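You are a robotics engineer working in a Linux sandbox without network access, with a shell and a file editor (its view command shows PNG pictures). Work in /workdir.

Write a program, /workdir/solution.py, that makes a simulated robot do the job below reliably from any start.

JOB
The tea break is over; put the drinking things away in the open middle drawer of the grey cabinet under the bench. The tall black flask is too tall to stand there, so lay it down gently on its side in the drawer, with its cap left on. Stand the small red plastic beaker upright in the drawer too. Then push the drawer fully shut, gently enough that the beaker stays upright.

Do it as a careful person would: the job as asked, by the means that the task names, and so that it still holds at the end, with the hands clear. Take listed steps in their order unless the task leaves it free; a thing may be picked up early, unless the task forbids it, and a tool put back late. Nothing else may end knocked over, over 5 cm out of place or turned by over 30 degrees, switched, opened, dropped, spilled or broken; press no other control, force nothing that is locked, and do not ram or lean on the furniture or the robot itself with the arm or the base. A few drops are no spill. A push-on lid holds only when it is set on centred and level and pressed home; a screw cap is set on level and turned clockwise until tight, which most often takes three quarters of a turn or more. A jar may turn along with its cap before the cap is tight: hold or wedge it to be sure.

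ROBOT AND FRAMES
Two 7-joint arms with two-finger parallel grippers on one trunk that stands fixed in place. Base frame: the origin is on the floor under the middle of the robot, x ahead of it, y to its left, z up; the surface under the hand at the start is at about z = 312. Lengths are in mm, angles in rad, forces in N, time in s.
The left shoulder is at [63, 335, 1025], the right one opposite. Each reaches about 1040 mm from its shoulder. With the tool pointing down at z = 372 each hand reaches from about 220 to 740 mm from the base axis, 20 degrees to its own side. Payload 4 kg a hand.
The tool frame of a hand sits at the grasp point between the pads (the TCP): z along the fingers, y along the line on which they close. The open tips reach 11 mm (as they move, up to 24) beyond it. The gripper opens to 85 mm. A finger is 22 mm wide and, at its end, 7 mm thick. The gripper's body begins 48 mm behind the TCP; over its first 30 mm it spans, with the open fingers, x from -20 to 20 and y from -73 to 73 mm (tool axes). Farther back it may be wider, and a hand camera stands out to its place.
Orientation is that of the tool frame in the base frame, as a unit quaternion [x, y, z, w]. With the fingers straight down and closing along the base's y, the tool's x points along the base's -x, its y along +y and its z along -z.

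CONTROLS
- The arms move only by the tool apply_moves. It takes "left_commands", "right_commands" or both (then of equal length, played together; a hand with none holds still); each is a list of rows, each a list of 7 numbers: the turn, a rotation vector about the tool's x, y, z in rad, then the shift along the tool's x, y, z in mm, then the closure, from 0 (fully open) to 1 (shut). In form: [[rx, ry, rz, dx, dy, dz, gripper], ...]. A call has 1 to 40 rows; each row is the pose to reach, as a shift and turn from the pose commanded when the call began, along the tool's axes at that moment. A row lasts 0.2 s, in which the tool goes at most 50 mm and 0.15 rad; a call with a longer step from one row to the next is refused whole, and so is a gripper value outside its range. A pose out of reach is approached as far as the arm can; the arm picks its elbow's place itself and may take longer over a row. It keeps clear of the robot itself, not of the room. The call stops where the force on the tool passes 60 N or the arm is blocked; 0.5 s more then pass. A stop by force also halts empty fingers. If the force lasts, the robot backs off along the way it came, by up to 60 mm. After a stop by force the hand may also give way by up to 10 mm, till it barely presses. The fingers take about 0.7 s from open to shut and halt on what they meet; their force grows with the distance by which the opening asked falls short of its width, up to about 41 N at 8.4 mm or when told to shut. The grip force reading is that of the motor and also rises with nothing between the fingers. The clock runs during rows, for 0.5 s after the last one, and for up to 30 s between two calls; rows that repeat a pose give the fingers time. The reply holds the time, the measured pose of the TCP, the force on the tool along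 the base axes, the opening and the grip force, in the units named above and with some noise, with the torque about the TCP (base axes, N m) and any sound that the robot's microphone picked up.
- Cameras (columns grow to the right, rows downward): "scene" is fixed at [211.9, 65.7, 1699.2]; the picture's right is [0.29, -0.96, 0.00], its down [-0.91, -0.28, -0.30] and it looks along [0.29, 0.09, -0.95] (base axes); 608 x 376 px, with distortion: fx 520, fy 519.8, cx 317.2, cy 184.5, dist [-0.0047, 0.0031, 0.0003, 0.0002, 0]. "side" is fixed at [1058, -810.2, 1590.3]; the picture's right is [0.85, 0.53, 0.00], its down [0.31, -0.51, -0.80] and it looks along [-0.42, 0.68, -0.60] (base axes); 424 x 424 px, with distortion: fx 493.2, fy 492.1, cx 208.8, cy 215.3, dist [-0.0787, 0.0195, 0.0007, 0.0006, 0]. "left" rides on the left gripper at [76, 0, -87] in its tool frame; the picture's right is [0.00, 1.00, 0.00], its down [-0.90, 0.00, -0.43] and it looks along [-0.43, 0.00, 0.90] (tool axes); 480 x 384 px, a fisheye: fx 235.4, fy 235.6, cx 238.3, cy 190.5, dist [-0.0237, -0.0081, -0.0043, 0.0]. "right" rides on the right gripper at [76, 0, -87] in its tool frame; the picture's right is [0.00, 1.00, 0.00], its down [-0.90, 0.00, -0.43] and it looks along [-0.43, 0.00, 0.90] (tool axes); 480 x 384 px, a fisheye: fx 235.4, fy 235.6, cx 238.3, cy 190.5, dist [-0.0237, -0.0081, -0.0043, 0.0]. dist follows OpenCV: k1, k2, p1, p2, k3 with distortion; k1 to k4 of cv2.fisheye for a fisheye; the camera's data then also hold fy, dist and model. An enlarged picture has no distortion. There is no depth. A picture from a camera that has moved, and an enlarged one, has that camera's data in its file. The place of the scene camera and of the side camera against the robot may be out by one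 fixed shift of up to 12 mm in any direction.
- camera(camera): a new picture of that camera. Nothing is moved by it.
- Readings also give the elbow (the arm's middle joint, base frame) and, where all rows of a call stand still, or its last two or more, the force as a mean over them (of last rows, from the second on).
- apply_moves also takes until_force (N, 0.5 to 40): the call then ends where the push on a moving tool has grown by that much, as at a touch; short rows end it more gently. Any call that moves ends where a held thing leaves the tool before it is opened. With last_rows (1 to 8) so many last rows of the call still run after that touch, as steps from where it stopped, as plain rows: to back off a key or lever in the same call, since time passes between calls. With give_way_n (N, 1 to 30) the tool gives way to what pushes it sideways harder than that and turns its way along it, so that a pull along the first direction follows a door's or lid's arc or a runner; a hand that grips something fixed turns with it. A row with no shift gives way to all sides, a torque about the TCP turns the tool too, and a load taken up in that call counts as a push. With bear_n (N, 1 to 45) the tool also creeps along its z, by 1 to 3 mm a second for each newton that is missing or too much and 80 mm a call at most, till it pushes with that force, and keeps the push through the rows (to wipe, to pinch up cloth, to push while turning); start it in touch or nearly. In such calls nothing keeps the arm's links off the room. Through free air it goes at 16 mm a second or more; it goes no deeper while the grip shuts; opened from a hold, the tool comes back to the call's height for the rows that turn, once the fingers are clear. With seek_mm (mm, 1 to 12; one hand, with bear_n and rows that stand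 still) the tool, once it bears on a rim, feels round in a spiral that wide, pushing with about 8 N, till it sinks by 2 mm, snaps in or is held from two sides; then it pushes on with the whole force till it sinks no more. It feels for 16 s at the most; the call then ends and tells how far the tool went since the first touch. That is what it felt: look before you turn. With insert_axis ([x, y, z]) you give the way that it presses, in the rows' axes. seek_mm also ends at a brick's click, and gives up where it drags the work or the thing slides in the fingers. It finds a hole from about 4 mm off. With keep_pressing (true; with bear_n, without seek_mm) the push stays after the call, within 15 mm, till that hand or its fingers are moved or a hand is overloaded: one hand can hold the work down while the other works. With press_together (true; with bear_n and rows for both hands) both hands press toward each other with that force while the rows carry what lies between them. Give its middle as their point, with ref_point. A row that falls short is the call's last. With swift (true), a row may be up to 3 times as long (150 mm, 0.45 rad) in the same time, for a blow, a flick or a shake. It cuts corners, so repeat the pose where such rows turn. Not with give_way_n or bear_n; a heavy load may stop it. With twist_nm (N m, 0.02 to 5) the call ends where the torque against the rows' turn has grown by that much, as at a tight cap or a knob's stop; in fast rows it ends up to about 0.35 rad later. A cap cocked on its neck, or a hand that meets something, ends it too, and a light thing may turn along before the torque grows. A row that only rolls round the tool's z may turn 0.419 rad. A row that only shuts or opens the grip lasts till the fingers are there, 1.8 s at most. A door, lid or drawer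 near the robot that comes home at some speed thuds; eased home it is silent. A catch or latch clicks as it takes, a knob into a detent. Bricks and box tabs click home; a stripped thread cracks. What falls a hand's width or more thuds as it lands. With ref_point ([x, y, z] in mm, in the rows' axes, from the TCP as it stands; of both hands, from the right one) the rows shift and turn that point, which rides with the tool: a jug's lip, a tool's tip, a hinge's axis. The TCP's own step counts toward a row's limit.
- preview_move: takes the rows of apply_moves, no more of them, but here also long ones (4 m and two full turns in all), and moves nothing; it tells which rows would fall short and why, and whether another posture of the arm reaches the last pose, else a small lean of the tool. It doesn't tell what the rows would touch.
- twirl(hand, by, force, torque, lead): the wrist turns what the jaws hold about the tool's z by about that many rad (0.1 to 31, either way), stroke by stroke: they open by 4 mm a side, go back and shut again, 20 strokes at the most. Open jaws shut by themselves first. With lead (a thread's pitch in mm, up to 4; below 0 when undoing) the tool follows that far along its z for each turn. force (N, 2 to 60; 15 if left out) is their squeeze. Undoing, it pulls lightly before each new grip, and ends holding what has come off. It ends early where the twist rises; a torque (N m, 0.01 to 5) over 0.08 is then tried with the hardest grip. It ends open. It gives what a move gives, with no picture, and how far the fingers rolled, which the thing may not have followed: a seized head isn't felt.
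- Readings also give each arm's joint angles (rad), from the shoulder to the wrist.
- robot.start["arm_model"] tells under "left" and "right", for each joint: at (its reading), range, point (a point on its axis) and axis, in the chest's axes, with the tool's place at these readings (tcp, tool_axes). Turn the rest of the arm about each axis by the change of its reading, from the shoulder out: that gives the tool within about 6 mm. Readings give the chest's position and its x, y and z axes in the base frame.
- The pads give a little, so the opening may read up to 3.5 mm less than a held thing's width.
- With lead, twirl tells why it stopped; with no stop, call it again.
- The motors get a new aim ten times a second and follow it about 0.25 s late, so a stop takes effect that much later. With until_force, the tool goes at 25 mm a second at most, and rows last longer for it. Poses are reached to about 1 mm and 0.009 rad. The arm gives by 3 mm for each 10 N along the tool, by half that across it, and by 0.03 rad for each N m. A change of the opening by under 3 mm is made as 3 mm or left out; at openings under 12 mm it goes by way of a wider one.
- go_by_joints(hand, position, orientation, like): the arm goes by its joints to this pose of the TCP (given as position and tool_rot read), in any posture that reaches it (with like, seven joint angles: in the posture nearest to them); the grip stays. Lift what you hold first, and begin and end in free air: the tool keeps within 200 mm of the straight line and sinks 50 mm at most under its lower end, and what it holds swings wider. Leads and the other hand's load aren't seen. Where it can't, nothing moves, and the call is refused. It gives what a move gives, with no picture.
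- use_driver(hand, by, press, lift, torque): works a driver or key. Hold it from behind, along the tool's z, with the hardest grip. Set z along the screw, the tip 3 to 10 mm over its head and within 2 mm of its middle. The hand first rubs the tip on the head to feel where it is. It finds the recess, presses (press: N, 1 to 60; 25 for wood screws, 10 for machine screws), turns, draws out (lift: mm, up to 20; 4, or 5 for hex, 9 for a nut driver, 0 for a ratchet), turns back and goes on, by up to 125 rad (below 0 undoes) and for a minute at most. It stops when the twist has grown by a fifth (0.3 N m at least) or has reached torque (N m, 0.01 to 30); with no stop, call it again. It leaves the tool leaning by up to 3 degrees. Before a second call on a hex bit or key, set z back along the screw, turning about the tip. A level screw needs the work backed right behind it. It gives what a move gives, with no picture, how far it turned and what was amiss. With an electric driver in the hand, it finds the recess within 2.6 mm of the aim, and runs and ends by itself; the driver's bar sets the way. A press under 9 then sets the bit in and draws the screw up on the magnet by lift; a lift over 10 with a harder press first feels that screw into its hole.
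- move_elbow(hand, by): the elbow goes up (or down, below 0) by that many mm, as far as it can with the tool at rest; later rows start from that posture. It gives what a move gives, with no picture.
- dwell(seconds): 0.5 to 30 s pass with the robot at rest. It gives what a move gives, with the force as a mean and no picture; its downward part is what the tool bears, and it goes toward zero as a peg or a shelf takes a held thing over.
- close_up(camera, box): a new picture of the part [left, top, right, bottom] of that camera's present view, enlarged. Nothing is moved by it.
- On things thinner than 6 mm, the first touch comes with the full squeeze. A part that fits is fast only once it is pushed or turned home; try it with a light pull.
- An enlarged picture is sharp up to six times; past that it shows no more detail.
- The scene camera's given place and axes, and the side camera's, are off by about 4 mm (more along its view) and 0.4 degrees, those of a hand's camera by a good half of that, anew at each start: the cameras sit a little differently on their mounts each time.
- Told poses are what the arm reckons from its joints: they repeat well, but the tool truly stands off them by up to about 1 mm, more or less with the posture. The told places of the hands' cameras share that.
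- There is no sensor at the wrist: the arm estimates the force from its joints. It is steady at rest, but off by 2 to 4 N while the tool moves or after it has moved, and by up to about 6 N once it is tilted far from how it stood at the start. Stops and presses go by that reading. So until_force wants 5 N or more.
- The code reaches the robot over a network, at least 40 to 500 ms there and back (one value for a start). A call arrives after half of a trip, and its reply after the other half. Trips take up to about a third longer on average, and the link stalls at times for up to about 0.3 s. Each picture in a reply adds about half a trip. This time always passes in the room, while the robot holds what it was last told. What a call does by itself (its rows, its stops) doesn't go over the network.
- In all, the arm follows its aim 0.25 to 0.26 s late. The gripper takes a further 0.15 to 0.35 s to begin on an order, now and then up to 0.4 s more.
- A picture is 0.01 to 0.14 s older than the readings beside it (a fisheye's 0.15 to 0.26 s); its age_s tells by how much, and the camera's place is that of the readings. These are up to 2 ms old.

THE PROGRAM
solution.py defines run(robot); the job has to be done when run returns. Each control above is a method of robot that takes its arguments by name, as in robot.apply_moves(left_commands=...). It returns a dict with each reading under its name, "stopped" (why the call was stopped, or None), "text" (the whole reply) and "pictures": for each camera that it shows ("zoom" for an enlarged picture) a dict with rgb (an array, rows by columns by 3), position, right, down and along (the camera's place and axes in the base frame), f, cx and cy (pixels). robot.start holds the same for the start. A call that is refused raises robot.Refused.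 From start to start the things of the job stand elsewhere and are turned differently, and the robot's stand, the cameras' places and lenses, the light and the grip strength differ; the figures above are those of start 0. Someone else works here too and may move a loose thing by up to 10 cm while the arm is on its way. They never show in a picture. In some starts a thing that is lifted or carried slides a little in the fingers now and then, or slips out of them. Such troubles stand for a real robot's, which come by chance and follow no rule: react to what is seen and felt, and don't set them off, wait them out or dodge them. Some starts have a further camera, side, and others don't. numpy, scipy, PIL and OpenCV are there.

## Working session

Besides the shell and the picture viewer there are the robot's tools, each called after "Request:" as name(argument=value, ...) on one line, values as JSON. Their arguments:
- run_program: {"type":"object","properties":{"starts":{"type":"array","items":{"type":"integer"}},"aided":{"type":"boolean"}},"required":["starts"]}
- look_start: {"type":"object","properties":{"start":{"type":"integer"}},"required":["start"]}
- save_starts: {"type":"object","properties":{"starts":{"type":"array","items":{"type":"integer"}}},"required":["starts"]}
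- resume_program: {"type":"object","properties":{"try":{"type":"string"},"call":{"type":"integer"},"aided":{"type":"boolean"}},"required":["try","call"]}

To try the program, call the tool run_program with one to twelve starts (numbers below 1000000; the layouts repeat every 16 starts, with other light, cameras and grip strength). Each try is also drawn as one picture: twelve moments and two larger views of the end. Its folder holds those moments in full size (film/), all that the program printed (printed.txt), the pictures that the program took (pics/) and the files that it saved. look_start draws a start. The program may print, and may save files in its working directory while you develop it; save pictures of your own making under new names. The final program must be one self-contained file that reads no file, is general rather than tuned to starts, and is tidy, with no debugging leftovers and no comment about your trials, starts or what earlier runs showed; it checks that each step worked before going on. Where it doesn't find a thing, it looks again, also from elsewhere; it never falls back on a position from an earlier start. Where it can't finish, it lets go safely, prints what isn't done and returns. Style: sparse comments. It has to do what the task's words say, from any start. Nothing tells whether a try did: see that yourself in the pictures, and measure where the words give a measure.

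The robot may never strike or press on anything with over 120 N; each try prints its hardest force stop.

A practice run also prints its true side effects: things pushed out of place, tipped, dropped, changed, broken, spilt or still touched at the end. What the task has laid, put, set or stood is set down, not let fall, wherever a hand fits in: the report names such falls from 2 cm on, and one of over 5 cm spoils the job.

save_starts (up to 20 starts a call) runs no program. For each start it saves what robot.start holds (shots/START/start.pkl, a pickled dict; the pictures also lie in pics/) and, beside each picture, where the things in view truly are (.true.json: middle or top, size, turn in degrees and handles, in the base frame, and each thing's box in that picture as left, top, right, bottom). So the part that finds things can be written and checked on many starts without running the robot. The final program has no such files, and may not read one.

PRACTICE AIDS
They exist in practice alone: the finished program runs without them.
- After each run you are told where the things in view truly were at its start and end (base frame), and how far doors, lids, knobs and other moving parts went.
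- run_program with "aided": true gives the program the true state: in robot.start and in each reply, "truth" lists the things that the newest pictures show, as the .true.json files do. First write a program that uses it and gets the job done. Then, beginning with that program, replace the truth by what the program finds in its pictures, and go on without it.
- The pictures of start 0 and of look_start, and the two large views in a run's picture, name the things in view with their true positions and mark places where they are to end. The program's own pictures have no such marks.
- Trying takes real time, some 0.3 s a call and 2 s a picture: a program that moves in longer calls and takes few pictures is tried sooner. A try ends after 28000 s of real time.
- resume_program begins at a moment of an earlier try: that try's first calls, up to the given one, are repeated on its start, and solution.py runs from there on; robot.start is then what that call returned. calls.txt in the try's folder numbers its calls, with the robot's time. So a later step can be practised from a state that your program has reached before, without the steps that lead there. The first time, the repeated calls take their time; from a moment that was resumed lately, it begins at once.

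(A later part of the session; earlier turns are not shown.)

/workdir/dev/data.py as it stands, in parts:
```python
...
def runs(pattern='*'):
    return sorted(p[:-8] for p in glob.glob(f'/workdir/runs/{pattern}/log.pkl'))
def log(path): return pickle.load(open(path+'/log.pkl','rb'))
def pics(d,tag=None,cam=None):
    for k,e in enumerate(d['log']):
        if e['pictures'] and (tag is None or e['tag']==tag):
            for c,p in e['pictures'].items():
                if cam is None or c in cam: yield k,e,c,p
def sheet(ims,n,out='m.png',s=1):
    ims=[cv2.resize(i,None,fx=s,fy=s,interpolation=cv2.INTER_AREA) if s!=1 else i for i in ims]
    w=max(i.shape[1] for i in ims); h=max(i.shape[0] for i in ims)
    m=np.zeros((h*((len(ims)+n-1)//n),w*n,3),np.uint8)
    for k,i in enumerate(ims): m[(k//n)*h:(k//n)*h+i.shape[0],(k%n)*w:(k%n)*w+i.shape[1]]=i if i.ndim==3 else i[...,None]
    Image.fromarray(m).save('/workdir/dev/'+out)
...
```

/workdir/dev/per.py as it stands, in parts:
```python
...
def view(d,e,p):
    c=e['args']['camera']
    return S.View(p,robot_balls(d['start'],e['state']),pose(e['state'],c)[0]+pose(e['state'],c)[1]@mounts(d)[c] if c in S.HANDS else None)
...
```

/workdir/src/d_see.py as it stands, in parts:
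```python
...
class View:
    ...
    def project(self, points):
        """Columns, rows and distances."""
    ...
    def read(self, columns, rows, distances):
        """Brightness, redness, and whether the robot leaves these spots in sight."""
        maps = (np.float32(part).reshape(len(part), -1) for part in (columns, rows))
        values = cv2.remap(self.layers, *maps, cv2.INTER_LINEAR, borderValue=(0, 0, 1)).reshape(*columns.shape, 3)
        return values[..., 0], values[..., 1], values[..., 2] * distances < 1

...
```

```bash
cd /workdir; cat src/e_body.py src/f_job.py
```

```text
# ---------------------------------------------------------------- moving

Load = namedtuple("Load", "hand thing grasp seen")  # seen is the thing's place in the tool frame, with its sag


class Body:
    """The robot's readings, plain moves and pictures."""

    def __init__(self, robot):
        self.robot, self.state = robot, robot.start
        self.rng = np.random.default_rng(0)
        self.arms = {hand: Arm(robot.start, hand) for hand in HANDS}
        self.closure = dict.fromkeys(HANDS, 0.0)
        self.load, self.clicked = None, False
        self.shots, self.mounts = {hand: [] for hand in HANDS}, dict.fromkeys(HANDS, MOUNT)
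        self.cameras = list(robot.start["pictures"])
        self.views = {camera: self.view(camera, picture) for camera, picture in robot.start["pictures"].items()}

    def joints(self, hand):
        return np.array(self.state[hand + "_joint angles"])

    def pose(self, hand):
        return np.array(self.state[hand + "_position"]), Rotation.from_quat(self.state[hand + "_tool_rot"]).as_matrix()

    def width(self, hand):
        return self.state[hand + "_width"]

    def holds(self, hand, grasp):
        return grasp.widths[0] < self.width(hand) < grasp.widths[1]

    def arm_balls(self, hand):
        arm, q = self.arms[hand], self.joints(hand)[None]
        centres, radii, _ = arm.balls(q, hand_balls(self.width(hand)))
        centres[0, 10:] += self.pose(hand)[0] - arm.forward(q)[0][0]
        return np.vstack([np.column_stack([centres[0], radii]), arm.post()])

    def view(self, camera, picture):
        eye = None
        if camera in HANDS:
            p, rot = self.pose(camera)
            if self.width(camera) > OPEN - 1 and len(self.shots[camera]) < 3:
                self.shots[camera].append((picture, rot))
                self.mounts[camera] = fit_mount(self.shots[camera], self.rng)
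            eye = p + rot @ self.mounts[camera]
        return View(picture, np.vstack([self.arm_balls(hand) for hand in HANDS]), eye)

    def look(self, *cameras):
        """Views since the last move, from these cameras or from all."""
        for camera in cameras or self.cameras:
            if camera not in self.views:
                self.views[camera] = self.view(camera, self.robot.camera(camera=camera)["pictures"][camera])
        return [self.views[camera] for camera in cameras or self.cameras]

    def move(self, control, **arguments):
        """Runs a moving control and tells why it stopped early, if it did."""
        self.state, self.views = control(**arguments), {}
        self.clicked |= "click" in str(self.state.get("heard"))
        if self.load and not self.holds(self.load.hand, self.load.grasp):
            self.load = None
            raise Setback("it slipped out of the fingers")
        return self.state["stopped"]

    def glide(self, hand, poses, step, **options):
        """Straight moves through these tool poses, by at most step a row."""
        rows, last = [], self.pose(hand)
        for p, rot in poses:
            spin = rotvec(last[1].T @ rot)
            count = int(max(np.linalg.norm(p - last[0]) / step, np.linalg.norm(spin) / 0.06)) + 1
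            rows += [(last[0] + s * (p - last[0]), last[1] @ turn(s * spin)) for s in np.arange(1, count + 1) / count]
            last = p, rot
        for part in np.array_split(np.arange(len(rows)), (len(rows) + 39) // 40):
            p0, rot0 = self.pose(hand)
            commands = [[*rotvec(rot0.T @ rot).tolist(), *(rot0.T @ (p - p0)).tolist(), self.closure[hand]]
                        for p, rot in (rows[k] for k in part)]
            stopped = self.move(self.robot.apply_moves, **{hand + "_commands": commands}, **options)
            if stopped:
                return stopped
        return None

    def shift(self, hand, by, step=15.0, **options):
        p, rot = self.pose(hand)
        return self.glide(hand, [(p + by, rot)], step, **options)

    def go_by_joints(self, hand, q):
        """Tells whether the robot took the move."""
        p, rot = self.arms[hand].forward(q[None])[:2]
        try:
            self.move(self.robot.go_by_joints, hand=hand, position=p[0].tolist(), like=q.tolist(),
                      orientation=Rotation.from_matrix(rot[0]).as_quat().tolist())
        except self.robot.Refused:
            return False
        return True

    def follow(self, hand, route):
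        """Goes along a path in joint space, leg by leg; with a load, at a slow and even pace."""
        longest = np.array((0.6, 0.6, 0.7, 0.7, 0.9, 0.9, 1.6)) * (0.55 if self.load else 1)
        for a, b in zip(route, route[1:]):
            corners = np.linspace(a, b, int(np.max(np.abs(b - a) / longest)) + 2)
            for start, q in zip(corners, corners[1:]):
                ps, rots = self.arms[hand].forward(np.linspace(start, q, 4)[1:])[:2]
                if self.load or not self.go_by_joints(hand, q):
                    stopped = self.glide(hand, zip(ps, rots), 14)
                    if not stopped and np.abs(self.joints(hand) - q).max() > 0.12:
                        self.go_by_joints(hand, q)  # straight moves let the elbow drift
                if self.state["stopped"] or np.linalg.norm(self.pose(hand)[0] - ps[-1]) > 25:
                    raise Setback("the arm was held up on its way")
                yield

    def grip(self, hand, width):
        closure = 1 - width / OPEN
        if closure != self.closure[hand]:
            self.closure[hand] = closure
            self.move(self.robot.apply_moves, **{hand + "_commands": [[0, 0, 0, 0, 0, 0, closure]] * 3})

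    def set_down(self, level, early):
        """Lowers the load till it rests and opens the fingers; the TCP should end at level, or by early above it."""
        hand, _, grasp, _ = self.load
        last = level
        for _ in range(5):
            if not self.shift(hand, UP * (level - 25 - self.pose(hand)[0][2]), 1.5, until_force=7):
                raise Setback("nothing was felt under it")
            z = self.pose(hand)[0][2]
            # The force reading drifts, so a touch at an unexpected height has to repeat.
            if abs(z - last) < 4:
                if z > level + early:
                    raise Setback("something is under it")
                self.load = None
                return self.grip(hand, grasp.opening)
            last = z
            self.shift(hand, UP * 5)
        raise Setback("it did not come to rest")
# ---------------------------------------------------------------- the job

STANDOFF, LIFT, DESCENT = 130.0, 50.0, 250.0
OVERHEAD_Z = 1210.0
LEAST_ROOM_FIT = 0.3
ATTEMPTS = 10
ON_BENCH = [State(False, UPRIGHT), State(False, LYING)]  # where a thing is set down to be gripped anew


def other_hand(hand):
    return HANDS[hand == "left"]


def other_thing(thing):
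    return THINGS[thing is FLASK]


def stowed(thing):
    return State(True, LYING if thing is FLASK else UPRIGHT)


def rise_for(state):
    return DESCENT if state.in_drawer else LIFT


class Job(Body):
    """One arm works at a time; the other waits aside with its camera on the bench."""

    def __init__(self, robot):
        super().__init__(robot)
        self.room = self.active = self.booked = None
        self.places, self.parking = {}, {}

    # ------------------------------------------------------------ getting about

    def space(self, hand, skip=None, grow=0.0, parked=False):
        other = self.arms[other_hand(hand)]
        q = self.parking[other.hand] if parked else self.joints(other.hand)
        centres, radii, _ = other.balls(q[None], hand_balls(OPEN))
        balls, boxes = [np.vstack([np.column_stack([centres[0], radii]), other.post()]) + (0, 0, 0, 15)], []
        for thing in (thing for thing in THINGS if thing is not skip):
            place = self.places.get(thing.name)
            if place is None:
                boxes.append((*WORK_AREA, BENCH_Z, BENCH_Z + thing.height))
            else:
                balls.append(thing_balls(thing, place, 0 if state_of(place).in_drawer else grow))
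        return Space(self.arms[hand], self.room, np.vstack(balls), boxes)

    def tool_balls(self, hand):
        balls = [hand_balls(self.width(hand))]
        if self.load:
            balls += [thing_balls(self.load.thing, place) for place in (self.load.grasp.held, self.load.seen)]
        return np.vstack(balls)

    def travel(self, hand, strokes):
        """Goes to the beginning of the first stroke to which a clear way is found."""
        carried = self.load and (self.load.thing, self.load.seen)
        space = self.space(hand, carried and self.load.thing, 20)
        for stroke in strokes[:6]:
            route = plan_route(space, self.joints(hand), stroke.entry, self.tool_balls(hand), self.rng, carried)
            if route is not None:
                for _ in self.follow(hand, route):
                    if self.load and self.has_slid():
                        self.back_off(hand, 40)
                        raise Setback("it slid in the fingers")
                return stroke
        raise Setback("no clear way was found")

    def check_way(self, hand, thing, ps, rot, balls):
        """Looks at the other thing again and makes sure that the tool can still pass these points."""
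        self.track(other_thing(thing), "scene", *HANDS)
        q, ok = self.arms[hand].solve(np.tile(self.joints(hand), (len(ps), 1)), ps, rot, 8)
        if not ok.all() or self.space(hand, thing).clearance(q, balls).min() < -2:
            raise Setback("the way is no longer clear")

    def use(self, hand):
        """Parks the arm that worked last, unless it is this one."""
        if self.active not in (hand, None):
            self.travel(self.active, [Stroke(0, self.active, 0, None, self.parking[self.active])])
        self.active = hand

    def back_off(self, hand, distance=STANDOFF):
        """Draws the hand straight back, or else up, as far as the furniture allows."""
        arm, (p, rot) = self.arms[hand], self.pose(hand)
        space = Space(arm, self.room, self.arm_balls(other_hand(hand)), [])
        steps = np.linspace(0, distance, 14)[:, None]
        for way in (UP,) if self.load else (-rot[:, 2], UP):
            q, ok = arm.solve(np.tile(self.joints(hand), (len(steps), 1)), p + steps * way, rot, 8)
            free = space.clearance(q, hand_balls(self.width(hand)))
            count = np.cumprod(ok & (free > min(10, free[0] - 3))).sum()
            if count > len(steps) / 2:
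                self.shift(hand, steps[count - 1] * way)
                return

    # ------------------------------------------------------------ finding

    def plan_view(self, hand, eyes, target):
        """Postures that put the hand's camera at one of these eyes, with the target in sight."""
        aside = self.rng.uniform(-1, 1, eyes.shape) * (0.45, 0.2, 0) + (0, 0.1, 0)
        rots = frame(target - eyes, heading(self.rng.uniform(-np.pi, np.pi, len(eyes)))) @ turn(aside)
        return plan_strokes(self.space(hand), self.joints(hand), [(eyes - rots @ MOUNT, rots)], hand_balls(OPEN),
                            self.rng, 1 + rots[:, 2, 2], tries=1200)

    def survey(self):
        """Finds the cabinet and parks both arms."""
        views = self.look()
        for hand in HANDS:
            self.shift(hand, UP * max(0, OVERHEAD_Z - self.pose(hand)[0][2]), 25)
        for _ in range(4):
            room, fit = search_room(views, self.rng)
            self.room = room if fit > LEAST_ROOM_FIT else None
            target = room.to_base((100, 230, BENCH_Z)) if self.room else np.array([550, 0, DRAWER_Z])
            for hand, arm in self.arms.items():
                eyes = self.rng.uniform((250, 580, 1280), (340, 660, 1380), (600, 3)) * (1, arm.side, 1)
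                self.parking[hand] = self.travel(hand, self.plan_view(hand, eyes, target)).entry
            views += self.look()
            if self.room:
                self.room, fit = fit_room(views, room, 6.0, self.rng)
                if fit > LEAST_ROOM_FIT:
                    return
        raise Setback("the open drawer was not found")

    def viewpoints(self):
        """Gives the present views, then views from one new place after another."""
        yield self.look()
        if self.active:
            self.use(None)
            yield self.look()
        for spot in ((-200, 0, DRAWER_Z), (100, 150, BENCH_Z), (100, 450, BENCH_Z)):
            target = self.room.to_base(spot)
            angle, dip, distance = self.rng.uniform((0, 0.9, 420), (2 * np.pi, 1.5, 600), (600, 3)).T
            eyes = target - heading(angle, dip) * distance[:, None]
            strokes = sorted((s for hand in HANDS for s in self.plan_view(hand, eyes, target)), key=lambda s: s.cost)
            if strokes:
                self.use(strokes[0].hand)
                self.travel(self.active, [s for s in strokes if s.hand == self.active])
                yield self.look()

    def find(self, thing):
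        """Looks for the thing on the bench and in the drawer, in any stance, and tells its state."""
        self.places.pop(thing.name, None)
        states = [State(*state) for state in product((False, True), (UPRIGHT, LYING, UPENDED)[:2 + (thing is BEAKER)])]
        for looks, views in enumerate(self.viewpoints()):
            place, fit = max((search(thing, views, self.room, state, self.rng) for state in states), key=lambda found: found[1])
            if fit > thing.least_fit * (1 - 0.06 * looks):
                self.places[thing.name] = place
                return state_of(place)
        raise Setback(f"the {thing.name} was not found")

    def track(self, thing, *cameras):
        """How far the thing is from where it was last seen, or None if it doesn't show."""
        last = self.places[thing.name]
        place, fit = search(thing, self.look(*cameras), self.room, state_of(last), self.rng, last)
        if fit < 0.75 * thing.least_fit:
            return None
        self.places[thing.name] = place
        return np.linalg.norm(np.array([place.foot - last.foot, middle(thing, place) - middle(thing, last)]), axis=1).max()

    def has_slid(self):
        """Sees how the flask sits in the fingers, and tells whether it has slid along them."""
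        hand, thing, grasp, seen = self.load
        if thing is not FLASK:
            return False
        seen = find_hold(self.look("scene", *HANDS), *self.pose(hand), grasp.held, seen, self.rng)
        slide = seen.foot @ seen.axis - grasp.held.foot @ grasp.held.axis
        if abs(slide) > 15:
            grasp = grasp._replace(held=Place(grasp.held.foot + slide * grasp.held.axis, grasp.held.axis))
        self.load = Load(hand, thing, grasp, seen)
        return abs(slide) > 15

    # ------------------------------------------------------------ stowing

    def plan_rest(self, hand, thing, grasp, state, near):
        """Ways down with the held thing that leave it in this state."""
        if state.in_drawer and not grasp.for_drawer or thing is BEAKER and not state.stance and grasp.for_drawer:
            return []
        other = other_thing(thing)
        taken = [self.places[other.name]] + [self.booked] * (other is BEAKER and self.booked is not None)
        ps, rots, costs = rest_options(thing, grasp.held, self.room, state, np.vstack([thing_balls(other, p) for p in taken]))
        if not len(ps):
            return []
        path = [] if state.in_drawer else [(ps - rots[..., 2] * back, rots) for back in (80, 40)]
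        path += [(ps + UP * rise, rots) for rise in np.arange(0, rise_for(state) + 1, 50)]
        strokes = plan_strokes(self.space(hand, thing, parked=True), near, path, hand_balls(grasp.opening),
                               self.rng, costs, tries=1200)
        return [stroke._replace(pose=(ps[stroke.option], rots[stroke.option])) for stroke in strokes]

    def plan_pick(self, thing, state):
        """Ways to pick the thing up from which it can be left in this state, their grasp, and the best way down."""
        place, best = self.places[thing.name], None
        for grasp, hand in product(grasps(thing, state_of(place).stance), HANDS):
            if best and grasp.cost + 2 > best[0][0].cost:
                break
            ps, rots = pick_options(grasp.held, place)
            path = [(ps + UP * rise, rots) for rise in np.arange(rise_for(state_of(place)), 0, -50)]
            path += [(ps - rots[..., 2] * back, rots) for back in np.linspace(0, STANDOFF, 4)]
            picks = plan_strokes(self.space(hand, thing, parked=True), self.joints(hand), path, hand_balls(grasp.opening),
                                 self.rng, grasp.cost + 0.5 * (self.active not in (hand, None)), tries=1000)
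            rests = picks and self.plan_rest(hand, thing, grasp, state, None)
            if not rests:
                continue
            ends, costs = np.array([rest.entry for rest in rests]), np.array([rest.cost for rest in rests])
            totals = np.array([costs + pick.cost + 0.5 * travel_cost(ends, pick.entry) for pick in picks])
            order = np.argsort(totals.min(1))
            if not best or totals.min() < best[0][0].cost:
                best = [picks[k]._replace(cost=totals[k].min()) for k in order], grasp, rests[totals[order[0]].argmin()]
        return best

    def book(self):
        """Keeps a place in the drawer free for the beaker."""
        plan, self.booked = self.plan_pick(BEAKER, stowed(BEAKER)), None
        if plan:
            _, grasp, (_, _, _, (p, rot), _) = plan
            self.booked = Place(p + rot @ grasp.held.foot, UP)

    def pick(self, thing):
        now = state_of(self.places[thing.name])
        plans = (self.plan_pick(thing, state) for state in [stowed(thing)] + ON_BENCH[:2 - (now.stance == UPRIGHT)])
        plan = next(filter(None, plans), None)
        if not plan:
            raise Setback("no way to take it was found")
        picks, grasp, _ = plan
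        hand = picks[0].hand
        self.use(hand)
        self.grip(hand, grasp.opening)
        rot = self.travel(hand, picks).pose[1]
        for standoff in (60, 0, None):
            moved = self.track(thing, hand)
            if moved is None or moved > (25 if standoff else 10):
                raise Setback("it is not where it was")
            place = self.places[thing.name]
            if standoff is not None:
                hint = rot @ frame(grasp.held.axis, UP if abs(grasp.held.axis[2]) < 0.8 else (0, 1, 0))[:, 0]
                target, rot = holding(grasp.held, place.foot, place.axis, hint)
                self.check_way(hand, thing, target - np.outer((60, 30, 0), rot[:, 2]), rot, self.tool_balls(hand))
                if self.glide(hand, [(target - standoff * rot[:, 2], rot)], 5, until_force=10):
                    raise Setback("the fingers met something")
        self.grip(hand, 0)
        if not self.holds(hand, grasp):
            self.grip(hand, grasp.opening)
            raise Setback("the fingers missed it")
        del self.places[thing.name]
        self.load = Load(hand, thing, grasp, grasp.held)
        level = self.pose(hand)[0][2]
        if self.shift(hand, UP * rise_for(now), 10) or self.has_slid() and now == ON_BENCH[0]:
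            self.set_down(level, rise_for(now) + 5)
            raise Setback("it slid in the fingers")

    def put(self, states):
        """Sets the load down in the first of these states that can be reached."""
        hand, thing, grasp, seen = self.load
        self.track(other_thing(thing), "scene", *HANDS)
        for state in states:
            sags = state.stance and seen.axis @ grasp.held.axis < 0.99
            strokes = not sags and self.plan_rest(hand, thing, grasp, state, self.joints(hand))
            if strokes:
                break
        else:
            raise Setback("no way to set it down was found")
        p, rot = self.travel(hand, strokes).pose
        balls = np.vstack([hand_balls(grasp.opening), thing_balls(thing, grasp.held)])
        self.check_way(hand, thing, p + np.outer(np.linspace(12, rise_for(state), 6), UP), rot, balls)
        try:
            if self.glide(hand, [(p + 40 * UP, rot)], 5, until_force=15):
                raise Setback("the way down is blocked")
            self.set_down(p[2], 30)
        finally:
            if self.load or state.in_drawer:
                self.shift(hand, UP * (p[2] + rise_for(state) - self.pose(hand)[0][2]))
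            else:
                self.back_off(hand)

    def stow(self, thing):
        for attempt in range(ATTEMPTS + 1):
            if not self.load and self.find(thing) == stowed(thing):
                return
            if attempt == ATTEMPTS:
                break
            try:
                if not self.load:
                    if thing is FLASK:
                        self.book()
                    self.pick(thing)
                self.put([stowed(thing)] + ON_BENCH)
            except Setback as setback:
                print(f"The {thing.name} needs another go: {setback}.")
                if self.active and not self.load:
                    self.back_off(self.active)
        raise Setback(f"the {thing.name} could not be put in the drawer")

    # ------------------------------------------------------------ shutting

    def shut(self):
        room = self.room
        spots, firsts, lasts, costs = push_options(room, self.rng)
        gaps = list(np.linspace(0, room.gap, 9))
        path = [push_pose(room, spots, firsts, lasts, gap) for gap in gaps + [room.gap + 60]]
        balls = hand_balls(0)
        balls = balls[balls[:, 2] < -10]
        strokes = sorted((stroke for hand in HANDS for stroke in plan_strokes(
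            self.space(hand, parked=True), self.joints(hand), path, balls, self.rng,
            costs + 0.7 * (hand != self.active), gaps + [room.gap], 4000)), key=lambda stroke: stroke.cost)
        if not strokes:
            raise Setback("no way to push the drawer was found")
        hand = strokes[0].hand
        self.use(hand)
        self.grip(hand, 0)
        k = self.travel(hand, [stroke for stroke in strokes if stroke.hand == hand]).option

        def at(gap):
            p, rot = push_pose(room, spots[k, None], firsts[k, None], lasts[k, None], gap)
            return p[0], rot[0]

        def gap_left():
            gaps = np.arange(-40, room.gap + 60)
            return gaps[np.argmin([np.linalg.norm(at(gap)[0] - self.pose(hand)[0]) for gap in gaps])]

        self.clicked = False
        self.glide(hand, [at(room.gap - 20)], 3, until_force=20)
        self.glide(hand, [at(gap) for gap in np.linspace(gap_left(), 40, 9)], 5, until_force=20)
        for force in (12, 20):
            touched = self.glide(hand, [at(gap) for gap in np.linspace(gap_left(), -30, 5)], 1.5, until_force=force)
            left = gap_left()
            self.glide(hand, [at(left + 10)], 5)
            if touched and left < (20 if self.clicked else 8):
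                break
        self.glide(hand, [at(min(left + way, room.gap + 60)) for way in (60, 120)], 15)
        if not touched or left >= (20 if self.clicked else 8):
            raise Setback("the drawer did not come home")

    def check_both(self):
        for thing in THINGS:
            if self.find(thing) != stowed(thing):
                raise Setback(f"the {thing.name} is not in the drawer as it should be")

    def let_go(self):
        if self.load:
            self.put(ON_BENCH)
        elif self.active:
            self.back_off(self.active)


def run(robot):
    job = Job(robot)
    to_do = ["laying the flask in the drawer", "standing the beaker in the drawer", "shutting the drawer"]
    try:
        job.survey()
        job.find(BEAKER)
        for thing in THINGS:
            job.stow(thing)
            to_do.pop(0)
        job.check_both()
        job.shut()
        print("The flask and the beaker are in the drawer, and the drawer is shut.")
    except (Setback, robot.Refused) as trouble:
        print(f"Not done: {', '.join(to_do)} ({trouble}).")
        try:
            job.let_go()
        except (Setback, robot.Refused) as trouble:
            print(f"The hand could not be cleared: {trouble}.")
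```

```bash
cd /workdir; cat src/z_log.py src/y_topple.py src/y_high.py; echo ------; cat dev/ed.py dev/per.py dev/data.py dev/trace.py dev/stats.py dev/t_class.py
```

```text
# ---- development wrapper
import inspect, pickle, time
np.set_printoptions(precision=1, suppress=True, linewidth=250, legacy='1.25')
KEEP = ('black flask', 'red beaker', 'flask cap', 'middle grey cabinet drawer', 'middle grey cabinet drawer inside')
NOTES = []
open_inject = ''


class Logged:
    def __init__(s, robot):
        s.r, s.start, s.Refused, s.log = robot, robot.start, robot.Refused, []
        s.state = robot.start
        s.truth = {t['name']: t for t in robot.start.get('truth', [])}

    def __getattr__(s, name):
        def call(**arguments):
            tag = '/'.join(f.function for f in inspect.stack(0)[1:9][::-1] if f.function in TAGS)
            try:
                reply = getattr(s.r, name)(**arguments)
            except s.Refused as e:
                print('REFUSED', len(s.log), tag, str(e)[:100]); raise
            if 'left_position' in reply:
                s.state = reply
                if reply['stopped'] or reply.get('heard'):
                    odd = 'as much as was asked' not in str(reply['stopped']) and reply.get('heard') != 'click' or tag.split('/')[-1] not in ('set_down', 'shut')
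                    (print if odd else lambda *a: NOTES.append(' '.join(map(str, a))))(' ', len(s.log), tag, reply['clock'], str(reply['stopped'])[:130], reply.get('heard'))
            s.truth.update({t['name']: t for t in reply.get('truth', [])})
            s.log.append(dict(name=name, args=arguments, tag=tag, pictures=reply.get('pictures'), text=reply.get('text') if reply.get('stopped') or reply.get('heard') else None,
                              state={k: v for k, v in s.state.items() if k not in ('pictures', 'truth', 'text', 'arm_model')},
                              truth={t['name']: t for t in reply.get('truth', []) if t['name'] in KEEP}))
            return reply
        return call


TAGS = ('survey', 'find', 'track', 'check_way', 'go_by_joints', 'has_slid', 'pick', 'put', 'put_back', 'set_down', 'shut', 'use', 'travel', 'back_off', 'grip', 'check_both')
_run = run


def run(robot):
    R = Logged(robot)

    def spy(name):
        plain = globals()[name]

        def f(thing, *a, **k):
            t0 = time.process_time()
            place, fit = plain(thing, *a, **k)
            who = [f.function for f in inspect.stack(0)[1:6]]
            if name == 'search' or 'has_slid' in who:
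                t = R.truth.get('black flask' if thing is FLASK else 'red beaker')
                e = (middle(thing, place) - t['centre']).round(0) if t else middle(thing, place).round(0)
                NOTES.append(f"{len(R.log)} {'/'.join(w for w in who[::-1] if w in TAGS)} {thing.name} {[int(v) for v in state_of(place)]} fit {fit:.2f} err {e} tilt {np.degrees(np.arccos(np.clip(place.axis[2], -1, 1))):.0f}/{t and t['tilt']} t {time.process_time() - t0:.1f}")
            return place, fit
        globals()[name] = f
    spy('search'); spy('fit_place')
    exec(open_inject, globals())
    try:
        _run(R)
    finally:
        open('notes.txt', 'w').write('\n'.join(NOTES) + '\n')
        pickle.dump(dict(start=robot.start, log=R.log), open('log.pkl', 'wb'))
open_inject = '''
def force(job, thing, ways, state, angles=None, spots=None):
    """dev: brings the thing into a state with given grasps"""
    global grasps, rest_options
    plain, plain_rest, plain_pick = grasps, rest_options, Job.plan_pick
    grasps = lambda t, s: ways
    def rest(thing, held, room, st, taken):
        n = 300
        xy = job.rng.uniform(*(((-280, -60), (-140, 90)) if st.in_drawer else ((70, 30), (170, 400))), (n, 2))
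        feet, axes = lay_out(thing, room, st, xy, job.rng.uniform(0, 6.28) + job.rng.uniform(-1, 1, n) * spread)
        hints = heading(job.rng.uniform(0, 6.28, n)) if st.stance else np.tile(-UP, (n, 1))
        ok = ball_distance(feet, taken) > 100
        return (*holding(held, feet[ok], axes[ok], hints[ok]), np.zeros(ok.sum()))
    rest_options = rest
    Job.plan_pick = lambda self, t, s: plain_pick(self, t, state)
    try:
        for spread in (1.5, 3.2, 3.2, 3.2):
            try:
                if not job.load:
                    job.find(thing)
                    job.pick(thing)
                job.load = job.load._replace(grasp=job.load.grasp._replace(for_drawer=None))
                job.put([state])
                return
            except Setback as e:
                print('rig', e)
                if job.active and not job.load: job.back_off(job.active)
    finally:
        grasps, rest_options, Job.plan_pick = plain, plain_rest, plain_pick

_plan_rest = Job.plan_rest
def plan_rest(self, hand, thing, grasp, state, near):
    if rest_options.__name__ == 'rest':
        grasp = grasp._replace(for_drawer=state.in_drawer)
        if state == (True, 0):
            return _plan_rest(self, hand, thing._replace(), grasp, state, near) if 0 else _rig_rest(self, hand, thing, grasp, state, near)
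    return _plan_rest(self, hand, thing, grasp, state, near)
def _rig_rest(self, hand, thing, grasp, state, near):
    ps, rots, costs = rest_options(thing, grasp.held, self.room, state, thing_balls(FLASK, self.places['flask']))
    return plan_strokes(self.space(hand, thing, parked=True), near, [(ps + UP * r, rots) for r in range(0, 251, 50)], hand_balls(grasp.opening), self.rng, costs)
Job.plan_rest = plan_rest

def shoot(job, robot, label):
    for k, views in enumerate(job.viewpoints()):
        t = robot.truth['red beaker']
        for camera, view in zip(job.cameras, views):
            u, v, distance = view.project(np.array(t['centre'], float))
            r = 85 * view.picture['f'] / distance
            h, w = view.layers.shape[:2]
            if r < u < w - r and r < v < h - r:
                robot.close_up(camera=camera, box=[int(u - r), int(v - r), int(u + r), int(v + r)])
        if k == 3: break
    print(label, t['tilt'], job.room.to_room(t['centre']))

def true_beaker(job, robot, guess):
    t = robot.truth['red beaker']
    return Place(np.array(t['centre']) - 34 * guess, guess)

def _run(robot):
    job = Job(robot)
    job.survey()
    job.find(BEAKER)
    job.find(FLASK)
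    pinch = [g for g in grasps(BEAKER, 1) if g.cost > 3]
    force(job, BEAKER, pinch, State(False, LYING))
    shoot(job, robot, 'laid')
    if robot.truth['red beaker']['tilt'] > 60:
        force(job, BEAKER, grasps(BEAKER, UPENDED), State(False, UPENDED))
        shoot(job, robot, 'upended')
'''
open_inject = '''
_grip = Job.grip
def grip(self, hand, width):
    import sys
    f = sys._getframe(1)
    if width == 0 and f.f_code.co_name == 'pick' and f.f_locals['thing'] is FLASK and not hasattr(self, 'injected'):
        self.injected = s = [20, 35, 50, 70][int(self.robot.start['right_position'][0] * 10) % 4]
        print('inject', s)
        self.shift(hand, UP * s, 5)
        f.f_locals['place'].foot[2] += s
    _grip(self, hand, width)
Job.grip = grip
_check = Job.check_hold
def check_hold(self):
    import sys
    if sys._getframe(1).f_code.co_name == 'pick':
        self.look('scene', *HANDS)
        return False
    return _check(self)
Job.check_hold = check_hold
'''
------
def sub(path, old, new):
    path='/workdir/src/'+path
    s=open(path).read(); assert s.count(old)==1,(path,old,s.count(old)); open(path,'w').write(s.replace(old,new))
def between(path, a, b, new):
    path='/workdir/src/'+path
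    s=open(path).read(); assert s.count(a)==1,(a,s.count(a)); i=s.index(a); j=s.index(b,i+1) if b else len(s); open(path,'w').write(s[:i]+new+s[j:])
from data import *
import types,sys,time
np.set_printoptions(precision=2,suppress=True,linewidth=250,legacy='1.25')
S=types.ModuleType('S'); exec('\n\n'.join(open(f'/workdir/src/{n}.py').read() for n in('a_head','b_arm','c_plan','d_see')),S.__dict__)
def robot_balls(start,state):
    out=[]
    for h in S.HANDS:
        arm=S.Arm(start,h); c,r,_=arm.balls(np.array([state[h+'_joint angles']]),S.hand_balls(state[h+'_width']))
        tcp=arm.forward(np.array([state[h+'_joint angles']]))[0][0]
        c[0,10:]+=np.array(state[h+'_position'])-tcp
        out+=[np.column_stack([c[0],r]),arm.post()]
    return np.vstack(out)
def pose(st,c): return np.array(st[c+'_position']),Rot.from_quat(st[c+'_tool_rot']).as_matrix()
NOB=np.zeros((0,4))
def mounts(d):
    if 'mount' not in d:
        d['mount']={}
        for h in S.HANDS:
            shots=[(d['start']['pictures'][h],pose(d['start'],h)[1])]+[(p,pose(e['state'],h)[1]) for k,e,c,p in list(pics(d,None,(h,)))[:2] if e['state'][h+'_width']>84]
            d['mount'][h]=S.fit_mount(shots,np.random.default_rng(0))
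    return d['mount']
def view(d,e,p):
    c=e['args']['camera']
    return S.View(p,robot_balls(d['start'],e['state']),pose(e['state'],c)[0]+pose(e['state'],c)[1]@mounts(d)[c] if c in S.HANDS else None)
def start_views(st,cams=('scene','left','right','side')):
    d=dict(start=st,log=[]); return [view(d,dict(args=dict(camera=c),state=st),p) for c,p in st['pictures'].items() if c in cams]
def truth_at(d,k,name):
    for e in [d['log'][k]]+d['log'][k+1:k+3]+d['log'][:k][::-1]:
        if name in e['truth']: return e['truth'][name]
    return next(t for t in d['start']['truth'] if t['name']==name)
def place_of(d,k,thing):
    t=truth_at(d,k,'black flask' if thing is S.FLASK else 'red beaker'); c=np.array(t['centre'])
    if thing is S.FLASK and t['tilt']>20:
        cap=d['log'][k]['truth'].get('flask cap')
        ax=S.unit(np.array(cap['centre'])-c) if cap else None
        return None if ax is None else S.Place(c-ax*131.5,ax)
    return S.Place(c-S.UP*t['size'][2]/2,S.UP)
def room_of(start):
    t=next(t for t in start['truth'] if t['name']=='middle grey cabinet drawer inside'); yaw=np.radians(t['yaw']+90)
    return S.Room(*(np.array(t['top'])+136*S.heading(yaw))[:2],yaw,400.)
def show(v,items,s=1,g=0.6,mask=True):
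    im=bright(v.picture['rgb'],g).copy()
    if mask:
        m=v.layers[...,2]>1e-4; im[m]=(im[m]*0.7+(0,0,70)).astype(np.uint8)
    im=cv2.resize(im,None,fx=s,fy=s,interpolation=cv2.INTER_CUBIC)
    for thing,pl,col in items:
        if pl is None: continue
        for c in S.contours(thing,pl.foot[None],pl.axis[None],v.eye):
            uv=(np.column_stack(v.project(c[0])[:2])+.5)*s-.5
            cv2.polylines(im,[np.round(np.clip(uv,-1e4,1e4)*16).astype(np.int32)],False,col,1,cv2.LINE_AA,4)
    return im
from lib import *
import os
def runs(pattern='*'):
    return sorted(p[:-8] for p in glob.glob(f'/workdir/runs/{pattern}/log.pkl'))
def log(path): return pickle.load(open(path+'/log.pkl','rb'))
def pics(d,tag=None,cam=None):
    for k,e in enumerate(d['log']):
        if e['pictures'] and (tag is None or e['tag']==tag):
            for c,p in e['pictures'].items():
                if cam is None or c in cam: yield k,e,c,p
def sheet(ims,n,out='m.png',s=1):
    ims=[cv2.resize(i,None,fx=s,fy=s,interpolation=cv2.INTER_AREA) if s!=1 else i for i in ims]
    w=max(i.shape[1] for i in ims); h=max(i.shape[0] for i in ims)
    m=np.zeros((h*((len(ims)+n-1)//n),w*n,3),np.uint8)
    for k,i in enumerate(ims): m[(k//n)*h:(k//n)*h+i.shape[0],(k%n)*w:(k%n)*w+i.shape[1]]=i if i.ndim==3 else i[...,None]
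    Image.fromarray(m).save('/workdir/dev/'+out)
def bright(rgb,g=0.6): return (255*(rgb/255.)**g).astype(np.uint8)
from per import *
d=log('/workdir/runs/'+sys.argv[1]); rm=room_of(d['start']); a,b=map(int,sys.argv[2:4])
for k,e in list(enumerate(d['log']))[a:b]:
    st=e['state']; ar=e['args']; h=ar.get('hand') or ar.get('camera') or [x for x in ar if 'commands' in x][0].split('_')[0]
    if e['name']=='camera':
        T=e['truth']; f=lambda n:(f"{n.split()[1]} {rm.to_room(T[n]['centre']).round(0)} t{T[n].get('tilt')}" if n in T else '')
        print(k,'cam',h,e['tag'],f('black flask'),f('red beaker'),T.get('middle grey cabinet drawer',{}).get('centre') and rm.to_room(T['middle grey cabinet drawer']['centre']).round(0)[0])
    else:
        p,R=pose(st,h); print(k,e['name'][:5],h,e['tag'],st['clock'],rm.to_room(p).round(0),'z',(R[:,2]@rm.axes).round(2),'w',st[h+'_width'],'g',st[h+'_finger_force'],'F',st[h+'_wrist_force'],'STOP' if st['stopped'] else '',st.get('heard') or '')
import re,glob,sys,numpy as np
R={}
for f in sorted(glob.glob(f'/workdir/runs/{sys.argv[1]}/notes.txt')):
    for l in open(f):
        m=re.match(r'(\d+) (\S+) (\w+) \[(\d), (\d)\] fit (\S+) err \[(.*)\] tilt (\d+)/(\S+)',l)
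        if not m: continue
        e=np.linalg.norm([float(x) for x in m[7].split()]); ok=e<15 and abs(float(m[8])-float(m[9]))<20
        R.setdefault((m[2].replace('check_both/',''),m[3],m[4]+m[5],'true' if ok else 'false'),[]).append((float(m[6]),e,f[-17:-10]))
for k in sorted(R):
    v=R[k]; f=np.array([x[0] for x in v]); e=np.array([x[1] for x in v])
    print(*k,len(v),'fit %.2f %.2f %.2f'%(f.min(),np.median(f),f.max()),*(['err %.0f %.0f'%(np.median(e),e.max())] if k[-1]=='true' else [v[f.argmax()][2]]))
from per import *
rng=np.random.default_rng(0); R={}
for r in runs('00[79]*'):
    d=log(r); rm=room_of(d['start'])
    for tag in('parked','put_beaker'):
        V=[view(d,e,p) for _,e,c,p in pics(d,tag)]
        for T in(S.FLASK,S.BEAKER):
            row=[];t=time.time()
            for dr in(0,1):
                for st in(1,0): row.append(S.search(T,V,rm,dr,st,rng)[1])
            R.setdefault((tag,T.name),[]).append(row+[time.time()-t])
for k,v in R.items(): v=np.array(v); print(k,'bench st/ly, drawer st/ly\n min',v.min(0),'max',v.max(0))
```

```bash
cd /workdir; ls runs/016_start52 runs/016_start52/pics runs/016_start55/pics; cat runs/016_start52/printed.txt runs/016_start55/printed.txt; cat runs/016_start52/calls.txt | tail -60
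```

```text
runs/016_start52:
calls.txt
film
film.png
log.pkl
notes.txt
pics
printed.txt
solution.py

runs/016_start52/pics:
000_left.json
000_left.png
000_right.json
000_right.png
000_scene.json
000_scene.png
000_side.json
000_side.png
012_scene.json
012_scene.png
013_right.json
013_right.png
014_left.json
014_left.png
015_side.json
015_side.png
024_left.json
024_left.png
025_scene.json
025_scene.png
026_right.json
026_right.png
028_left.json
028_left.png
029_scene.json
029_scene.png
030_right.json
030_right.png
032_left.json
032_left.png
036_scene.json
036_scene.png
037_left.json
037_left.png
038_right.json
038_right.png
054_scene.json
054_scene.png
055_left.json
055_left.png
056_right.json
056_right.png
064_scene.json
064_scene.png
065_right.json
065_right.png
066_left.json
066_left.png
067_side.json
067_side.png
068_zoom.json
068_zoom.png
069_zoom.json
069_zoom.png
070_zoom.json
070_zoom.png
071_zoom.json
071_zoom.png
077_scene.json
077_scene.png
078_right.json
078_right.png
079_left.json
079_left.png
080_side.json
080_side.png
081_zoom.json
081_zoom.png
082_zoom.json
082_zoom.png
083_zoom.json
083_zoom.png
084_zoom.json
084_zoom.png
090_scene.json
090_scene.png
091_right.json
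091_right.png
092_left.json
092_left.png
093_side.json
093_side.png
094_zoom.json
094_zoom.png
095_zoom.json
095_zoom.png
096_zoom.json
096_zoom.png
102_scene.json
102_scene.png
103_right.json
103_right.png
104_left.json
104_left.png
105_side.json
105_side.png
106_zoom.json
106_zoom.png
107_zoom.json
107_zoom.png
108_zoom.json
108_zoom.png
109_zoom.json
109_zoom.png
116_left.json
116_left.png
117_scene.json
117_scene.png
118_right.json
118_right.png
120_left.json
120_left.png
122_scene.json
122_scene.png
123_right.json
123_right.png
124_left.json
124_left.png
125_side.json
125_side.png
127_left.json
127_left.png
128_scene.json
128_scene.png
129_right.json
129_right.png
131_left.json
131_left.png
133_scene.json
133_scene.png
134_right.json
134_right.png
135_left.json
135_left.png
136_side.json
136_side.png
142_left.json
142_left.png
143_scene.json
143_scene.png
144_right.json
144_right.png
146_left.json
146_left.png
148_scene.json
148_scene.png
149_right.json
149_right.png
150_left.json
150_left.png
151_side.json
151_side.png
157_left.json
157_left.png
158_scene.json
158_scene.png
159_right.json
159_right.png
161_left.json
161_left.png
162_scene.json
162_scene.png
163_right.json
163_right.png
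165_left.json
165_left.png
169_scene.json
169_scene.png
170_right.json
170_right.png
171_left.json
171_left.png
172_side.json
172_side.png
173_zoom.json
173_zoom.png
174_zoom.json
174_zoom.png
175_zoom.json
175_zoom.png
176_zoom.json
176_zoom.png
181_scene.json
181_scene.png
182_right.json
182_right.png
183_left.json
183_left.png
184_side.json
184_side.png
185_zoom.json
185_zoom.png
186_zoom.json
186_zoom.png
187_zoom.json
187_zoom.png
188_zoom.json
188_zoom.png
193_scene.json
193_scene.png
194_right.json
194_right.png
195_left.json
195_left.png
196_side.json
196_side.png
197_zoom.json
197_zoom.png
198_zoom.json
198_zoom.png
199_zoom.json
199_zoom.png
204_scene.json
204_scene.png
205_right.json
205_right.png
206_left.json
206_left.png
207_side.json
207_side.png
208_zoom.json
208_zoom.png
209_zoom.json
209_zoom.png
210_zoom.json
210_zoom.png

runs/016_start55/pics:
000_left.json
000_left.png
000_right.json
000_right.png
000_scene.json
000_scene.png
000_side.json
000_side.png
012_scene.json
012_scene.png
013_right.json
013_right.png
014_left.json
014_left.png
015_side.json
015_side.png
023_left.json
023_left.png
024_scene.json
024_scene.png
025_right.json
025_right.png
027_left.json
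027_left.png
030_scene.json
030_scene.png
031_right.json
031_right.png
032_left.json
032_left.png
033_side.json
033_side.png
039_left.json
039_left.png
040_scene.json
040_scene.png
041_right.json
041_right.png
043_left.json
043_left.png
044_scene.json
044_scene.png
045_right.json
045_right.png
047_left.json
047_left.png
051_scene.json
051_scene.png
052_left.json
052_left.png
053_right.json
053_right.png
063_scene.json
063_scene.png
064_left.json
064_left.png
065_right.json
065_right.png
075_scene.json
075_scene.png
076_right.json
076_right.png
077_left.json
077_left.png
078_side.json
078_side.png
079_zoom.json
079_zoom.png
080_zoom.json
080_zoom.png
081_zoom.json
081_zoom.png
082_zoom.json
082_zoom.png
088_scene.json
088_scene.png
089_right.json
089_right.png
090_left.json
090_left.png
091_side.json
091_side.png
092_zoom.json
092_zoom.png
093_zoom.json
093_zoom.png
094_zoom.json
094_zoom.png
095_zoom.json
095_zoom.png
101_scene.json
101_scene.png
102_right.json
102_right.png
103_left.json
103_left.png
104_side.json
104_side.png
105_zoom.json
105_zoom.png
106_zoom.json
106_zoom.png
107_zoom.json
107_zoom.png
113_scene.json
113_scene.png
114_right.json
114_right.png
115_left.json
115_left.png
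116_side.json
116_side.png
117_zoom.json
117_zoom.png
118_zoom.json
118_zoom.png
119_zoom.json
119_zoom.png
120_zoom.json
120_zoom.png
125_left.json
125_left.png
128_scene.json
128_scene.png
129_right.json
129_right.png
130_left.json
130_left.png
131_side.json
131_side.png
134_scene.json
134_scene.png
135_right.json
135_right.png
136_left.json
136_left.png
137_side.json
137_side.png
140_scene.json
140_scene.png
141_right.json
141_right.png
142_left.json
142_left.png
143_side.json
143_side.png
144_zoom.json
144_zoom.png
145_zoom.json
145_zoom.png
146_zoom.json
146_zoom.png
147_zoom.json
147_zoom.png
153_scene.json
153_scene.png
154_right.json
154_right.png
155_left.json
155_left.png
156_side.json
156_side.png
157_zoom.json
157_zoom.png
158_zoom.json
158_zoom.png
159_zoom.json
159_zoom.png
160_zoom.json
160_zoom.png
165_scene.json
165_scene.png
166_right.json
166_right.png
167_left.json
167_left.png
168_side.json
168_side.png
169_zoom.json
169_zoom.png
170_zoom.json
170_zoom.png
171_zoom.json
171_zoom.png
173_scene.json
173_scene.png
174_right.json
174_right.png
175_left.json
175_left.png
176_side.json
176_side.png
177_zoom.json
177_zoom.png
178_zoom.json
178_zoom.png
179_zoom.json
179_zoom.png
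180_zoom.json
180_zoom.png
laid 88 [138.5 138.9 822. ]
rig it is not where it was
rig it is not where it was
rig it is not where it was
rig the fingers missed it
upended 88 [141.3 138.9 821. ]
rig it is not where it was
laid 88 [147.4  58.1 822. ]
rig it is not where it was
rig no way to take it was found
rig no way to take it was found
rig no way to take it was found
upended 88 [147.4  58.1 822. ]
131 252.7 s camera
132 253.2 s camera
133 263.4 s go_by_joints
134 266.0 s go_by_joints
135 269.0 s go_by_joints
136 271.3 s go_by_joints
137 271.6 s camera
138 272.4 s camera
139 272.8 s camera
140 277.2 s apply_moves
141 277.4 s camera
142 278.3 s camera
143 278.8 s camera
144 282.9 s apply_moves
145 283.2 s camera
146 285.5 s apply_moves
147 286.8 s apply_moves
148 289.4 s apply_moves
149 289.7 s camera
150 290.1 s camera
151 290.6 s camera
152 291.0 s camera
153 291.4 s close_up
154 291.9 s close_up
155 292.3 s close_up
156 292.7 s close_up
157 296.2 s go_by_joints
158 298.4 s go_by_joints
159 301.4 s go_by_joints
160 303.5 s go_by_joints
161 303.8 s camera
162 304.2 s camera
163 304.6 s camera
164 305.0 s camera
165 305.4 s close_up
166 305.8 s close_up
167 306.2 s close_up
168 306.6 s close_up
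169 310.0 s go_by_joints
170 312.5 s go_by_joints
171 314.8 s go_by_joints
172 318.1 s go_by_joints
173 318.4 s camera
174 318.8 s camera
175 319.2 s camera
176 319.7 s camera
177 320.1 s close_up
178 320.5 s close_up
179 320.9 s close_up
180 324.0 s go_by_joints
181 328.0 s go_by_joints
182 331.0 s go_by_joints
183 332.6 s go_by_joints
184 332.8 s camera
185 333.3 s camera
186 333.7 s camera
187 334.1 s camera
188 334.6 s close_up
189 335.0 s close_up
190 335.4 s close_up
```

```bash
cd /workdir/dev; cat > t_zoom.py <<'P'
from per import *
ims=[]
for r in ('016_start52','016_start55'):
    d=log('/workdir/runs/'+r)
    for k,e in enumerate(d['log']):
        if e['name']=='close_up':
            p=e['pictures']['zoom']
            if len(ims)<3: print({a:(b if a!='rgb' else b.shape) for a,b in p.items()}, e['args'])
            im=cv2.resize(np.asarray(p['rgb']),(200,200),interpolation=cv2.INTER_AREA).copy()
            cv2.putText(im,f"{r[-2:]} {k} {e['args']['camera']}",(2,12),0,0.4,(255,255,0))
            ims.append(im)
print(len(ims))
sheet(ims[:15]+ims[30:45],6)
P
python t_zoom.py
```

```text
{'position': array([ 171.8,  -18.6, 1681. ]), 'right': array([ 0.24, -0.97,  0.  ]), 'down': array([-0.91, -0.22, -0.35]), 'along': array([ 0.34,  0.08, -0.94]), 'f': 2279.4, 'cx': 583.3, 'cy': 717.4, 'age_s': 0.042, 'rgb': (378, 608, 3)} {'camera': 'scene', 'box': [211, 21, 296, 107]}
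{'position': array([ 300.3, -633.9, 1321.7]), 'right': array([ 0.67, -0.74, -0.08]), 'down': array([-0.64, -0.51, -0.57]), 'along': array([ 0.38,  0.43, -0.82]), 'f': 1790.6, 'cx': 900.5, 'cy': 1046.0, 'age_s': 0.201, 'rgb': (480, 480, 3)} {'camera': 'right', 'box': [143, 78, 180, 115]}
{'position': array([ 653. ,  131. , 1004.8]), 'right': array([ 1.,  0., -0.]), 'down': array([ 0.  , -0.94, -0.33]), 'along': array([-0.  ,  0.33, -0.94]), 'f': 461.5, 'cx': 98.7, 'cy': 360.6, 'age_s': 0.232, 'rgb': (480, 480, 3)} {'camera': 'left', 'box': [195, 56, 380, 242]}
59
```

View /workdir/dev/m.png

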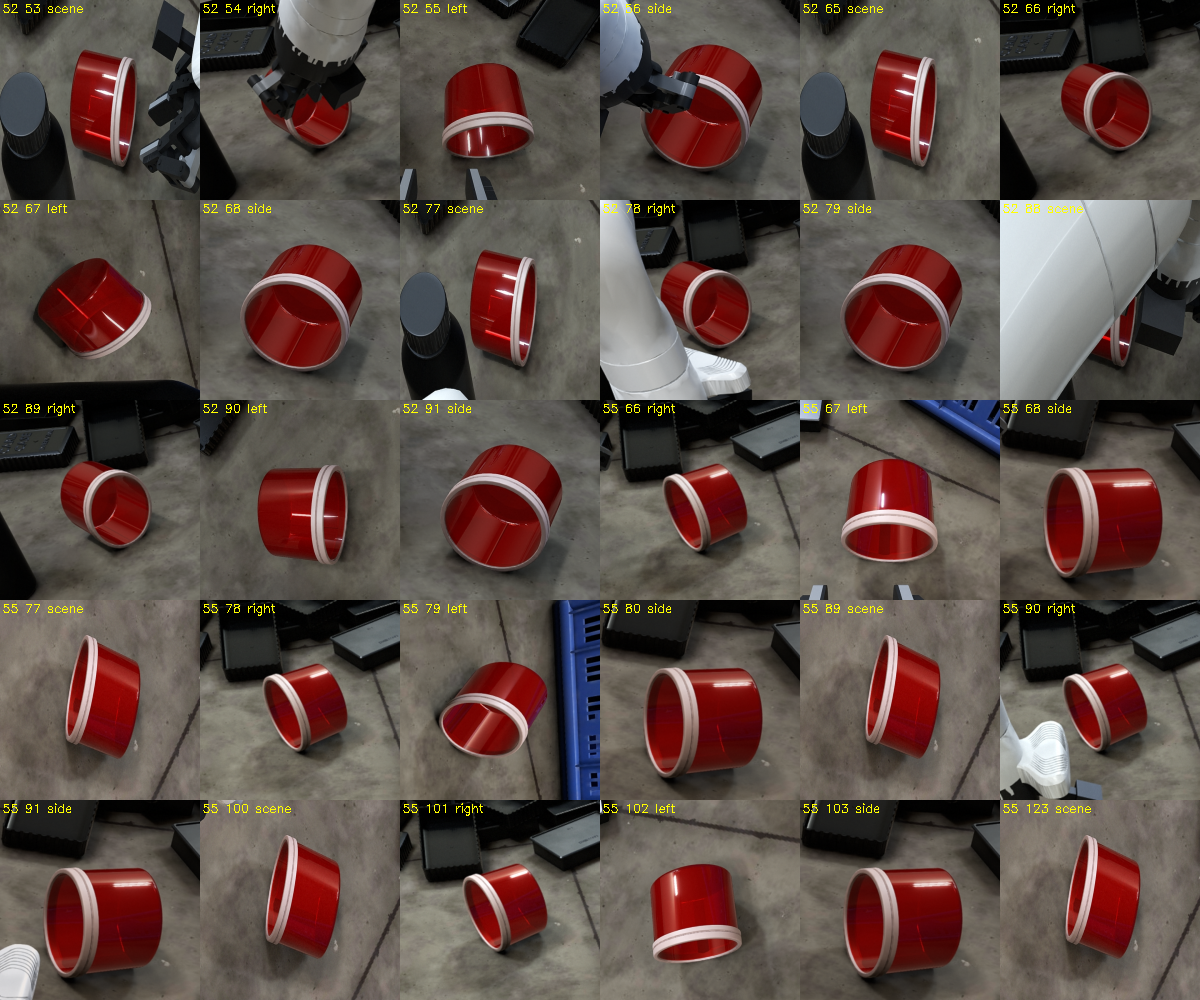

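```bash
cd /workdir/dev; cat > t_col.py <<'P'
from per import *
# crops of the beaker + chroma map in many runs / light
ims=[]
rng=np.random.default_rng(1)
for r in runs('011*')+runs('014*')[:3]:
    d=log(r); P=list(pics(d,None,('left','right','scene')))
    got={}
    for k,e,c,p in P:
        t=e['truth'].get('red beaker')
        if not t or 'camera' not in e['args']: continue
        v=view(d,e,p); u,w,dist=v.project(np.array(t['centre'],float)); rad=75*p['f']/dist
        key=(t['centre'][2]<500, c=='scene')
        if rad<u<p['rgb'].shape[1]-rad and rad<w<p['rgb'].shape[0]-rad and v.read(*v.project(np.array([t['centre']],float)))[2].all() and (key not in got or dist<got[key][0]):
            got[key]=dist,cv2.resize(p['rgb'][int(w-rad):int(w+rad),int(u-rad):int(u+rad)],(100,100),interpolation=cv2.INTER_CUBIC)
    for key in ((False,False),(True,False),(True,True)):
        im=got[key][1] if key in got else np.zeros((100,100,3),np.uint8)
        f=im.astype(np.float32); ch=(f[...,0]-f[...,1:].max(2))/(f[...,0]+10)
        ims+=[im,(np.clip(ch,0,1)*255).astype(np.uint8)]
sheet(ims,12)
P
python t_col.py
```

```text
(no output)
```

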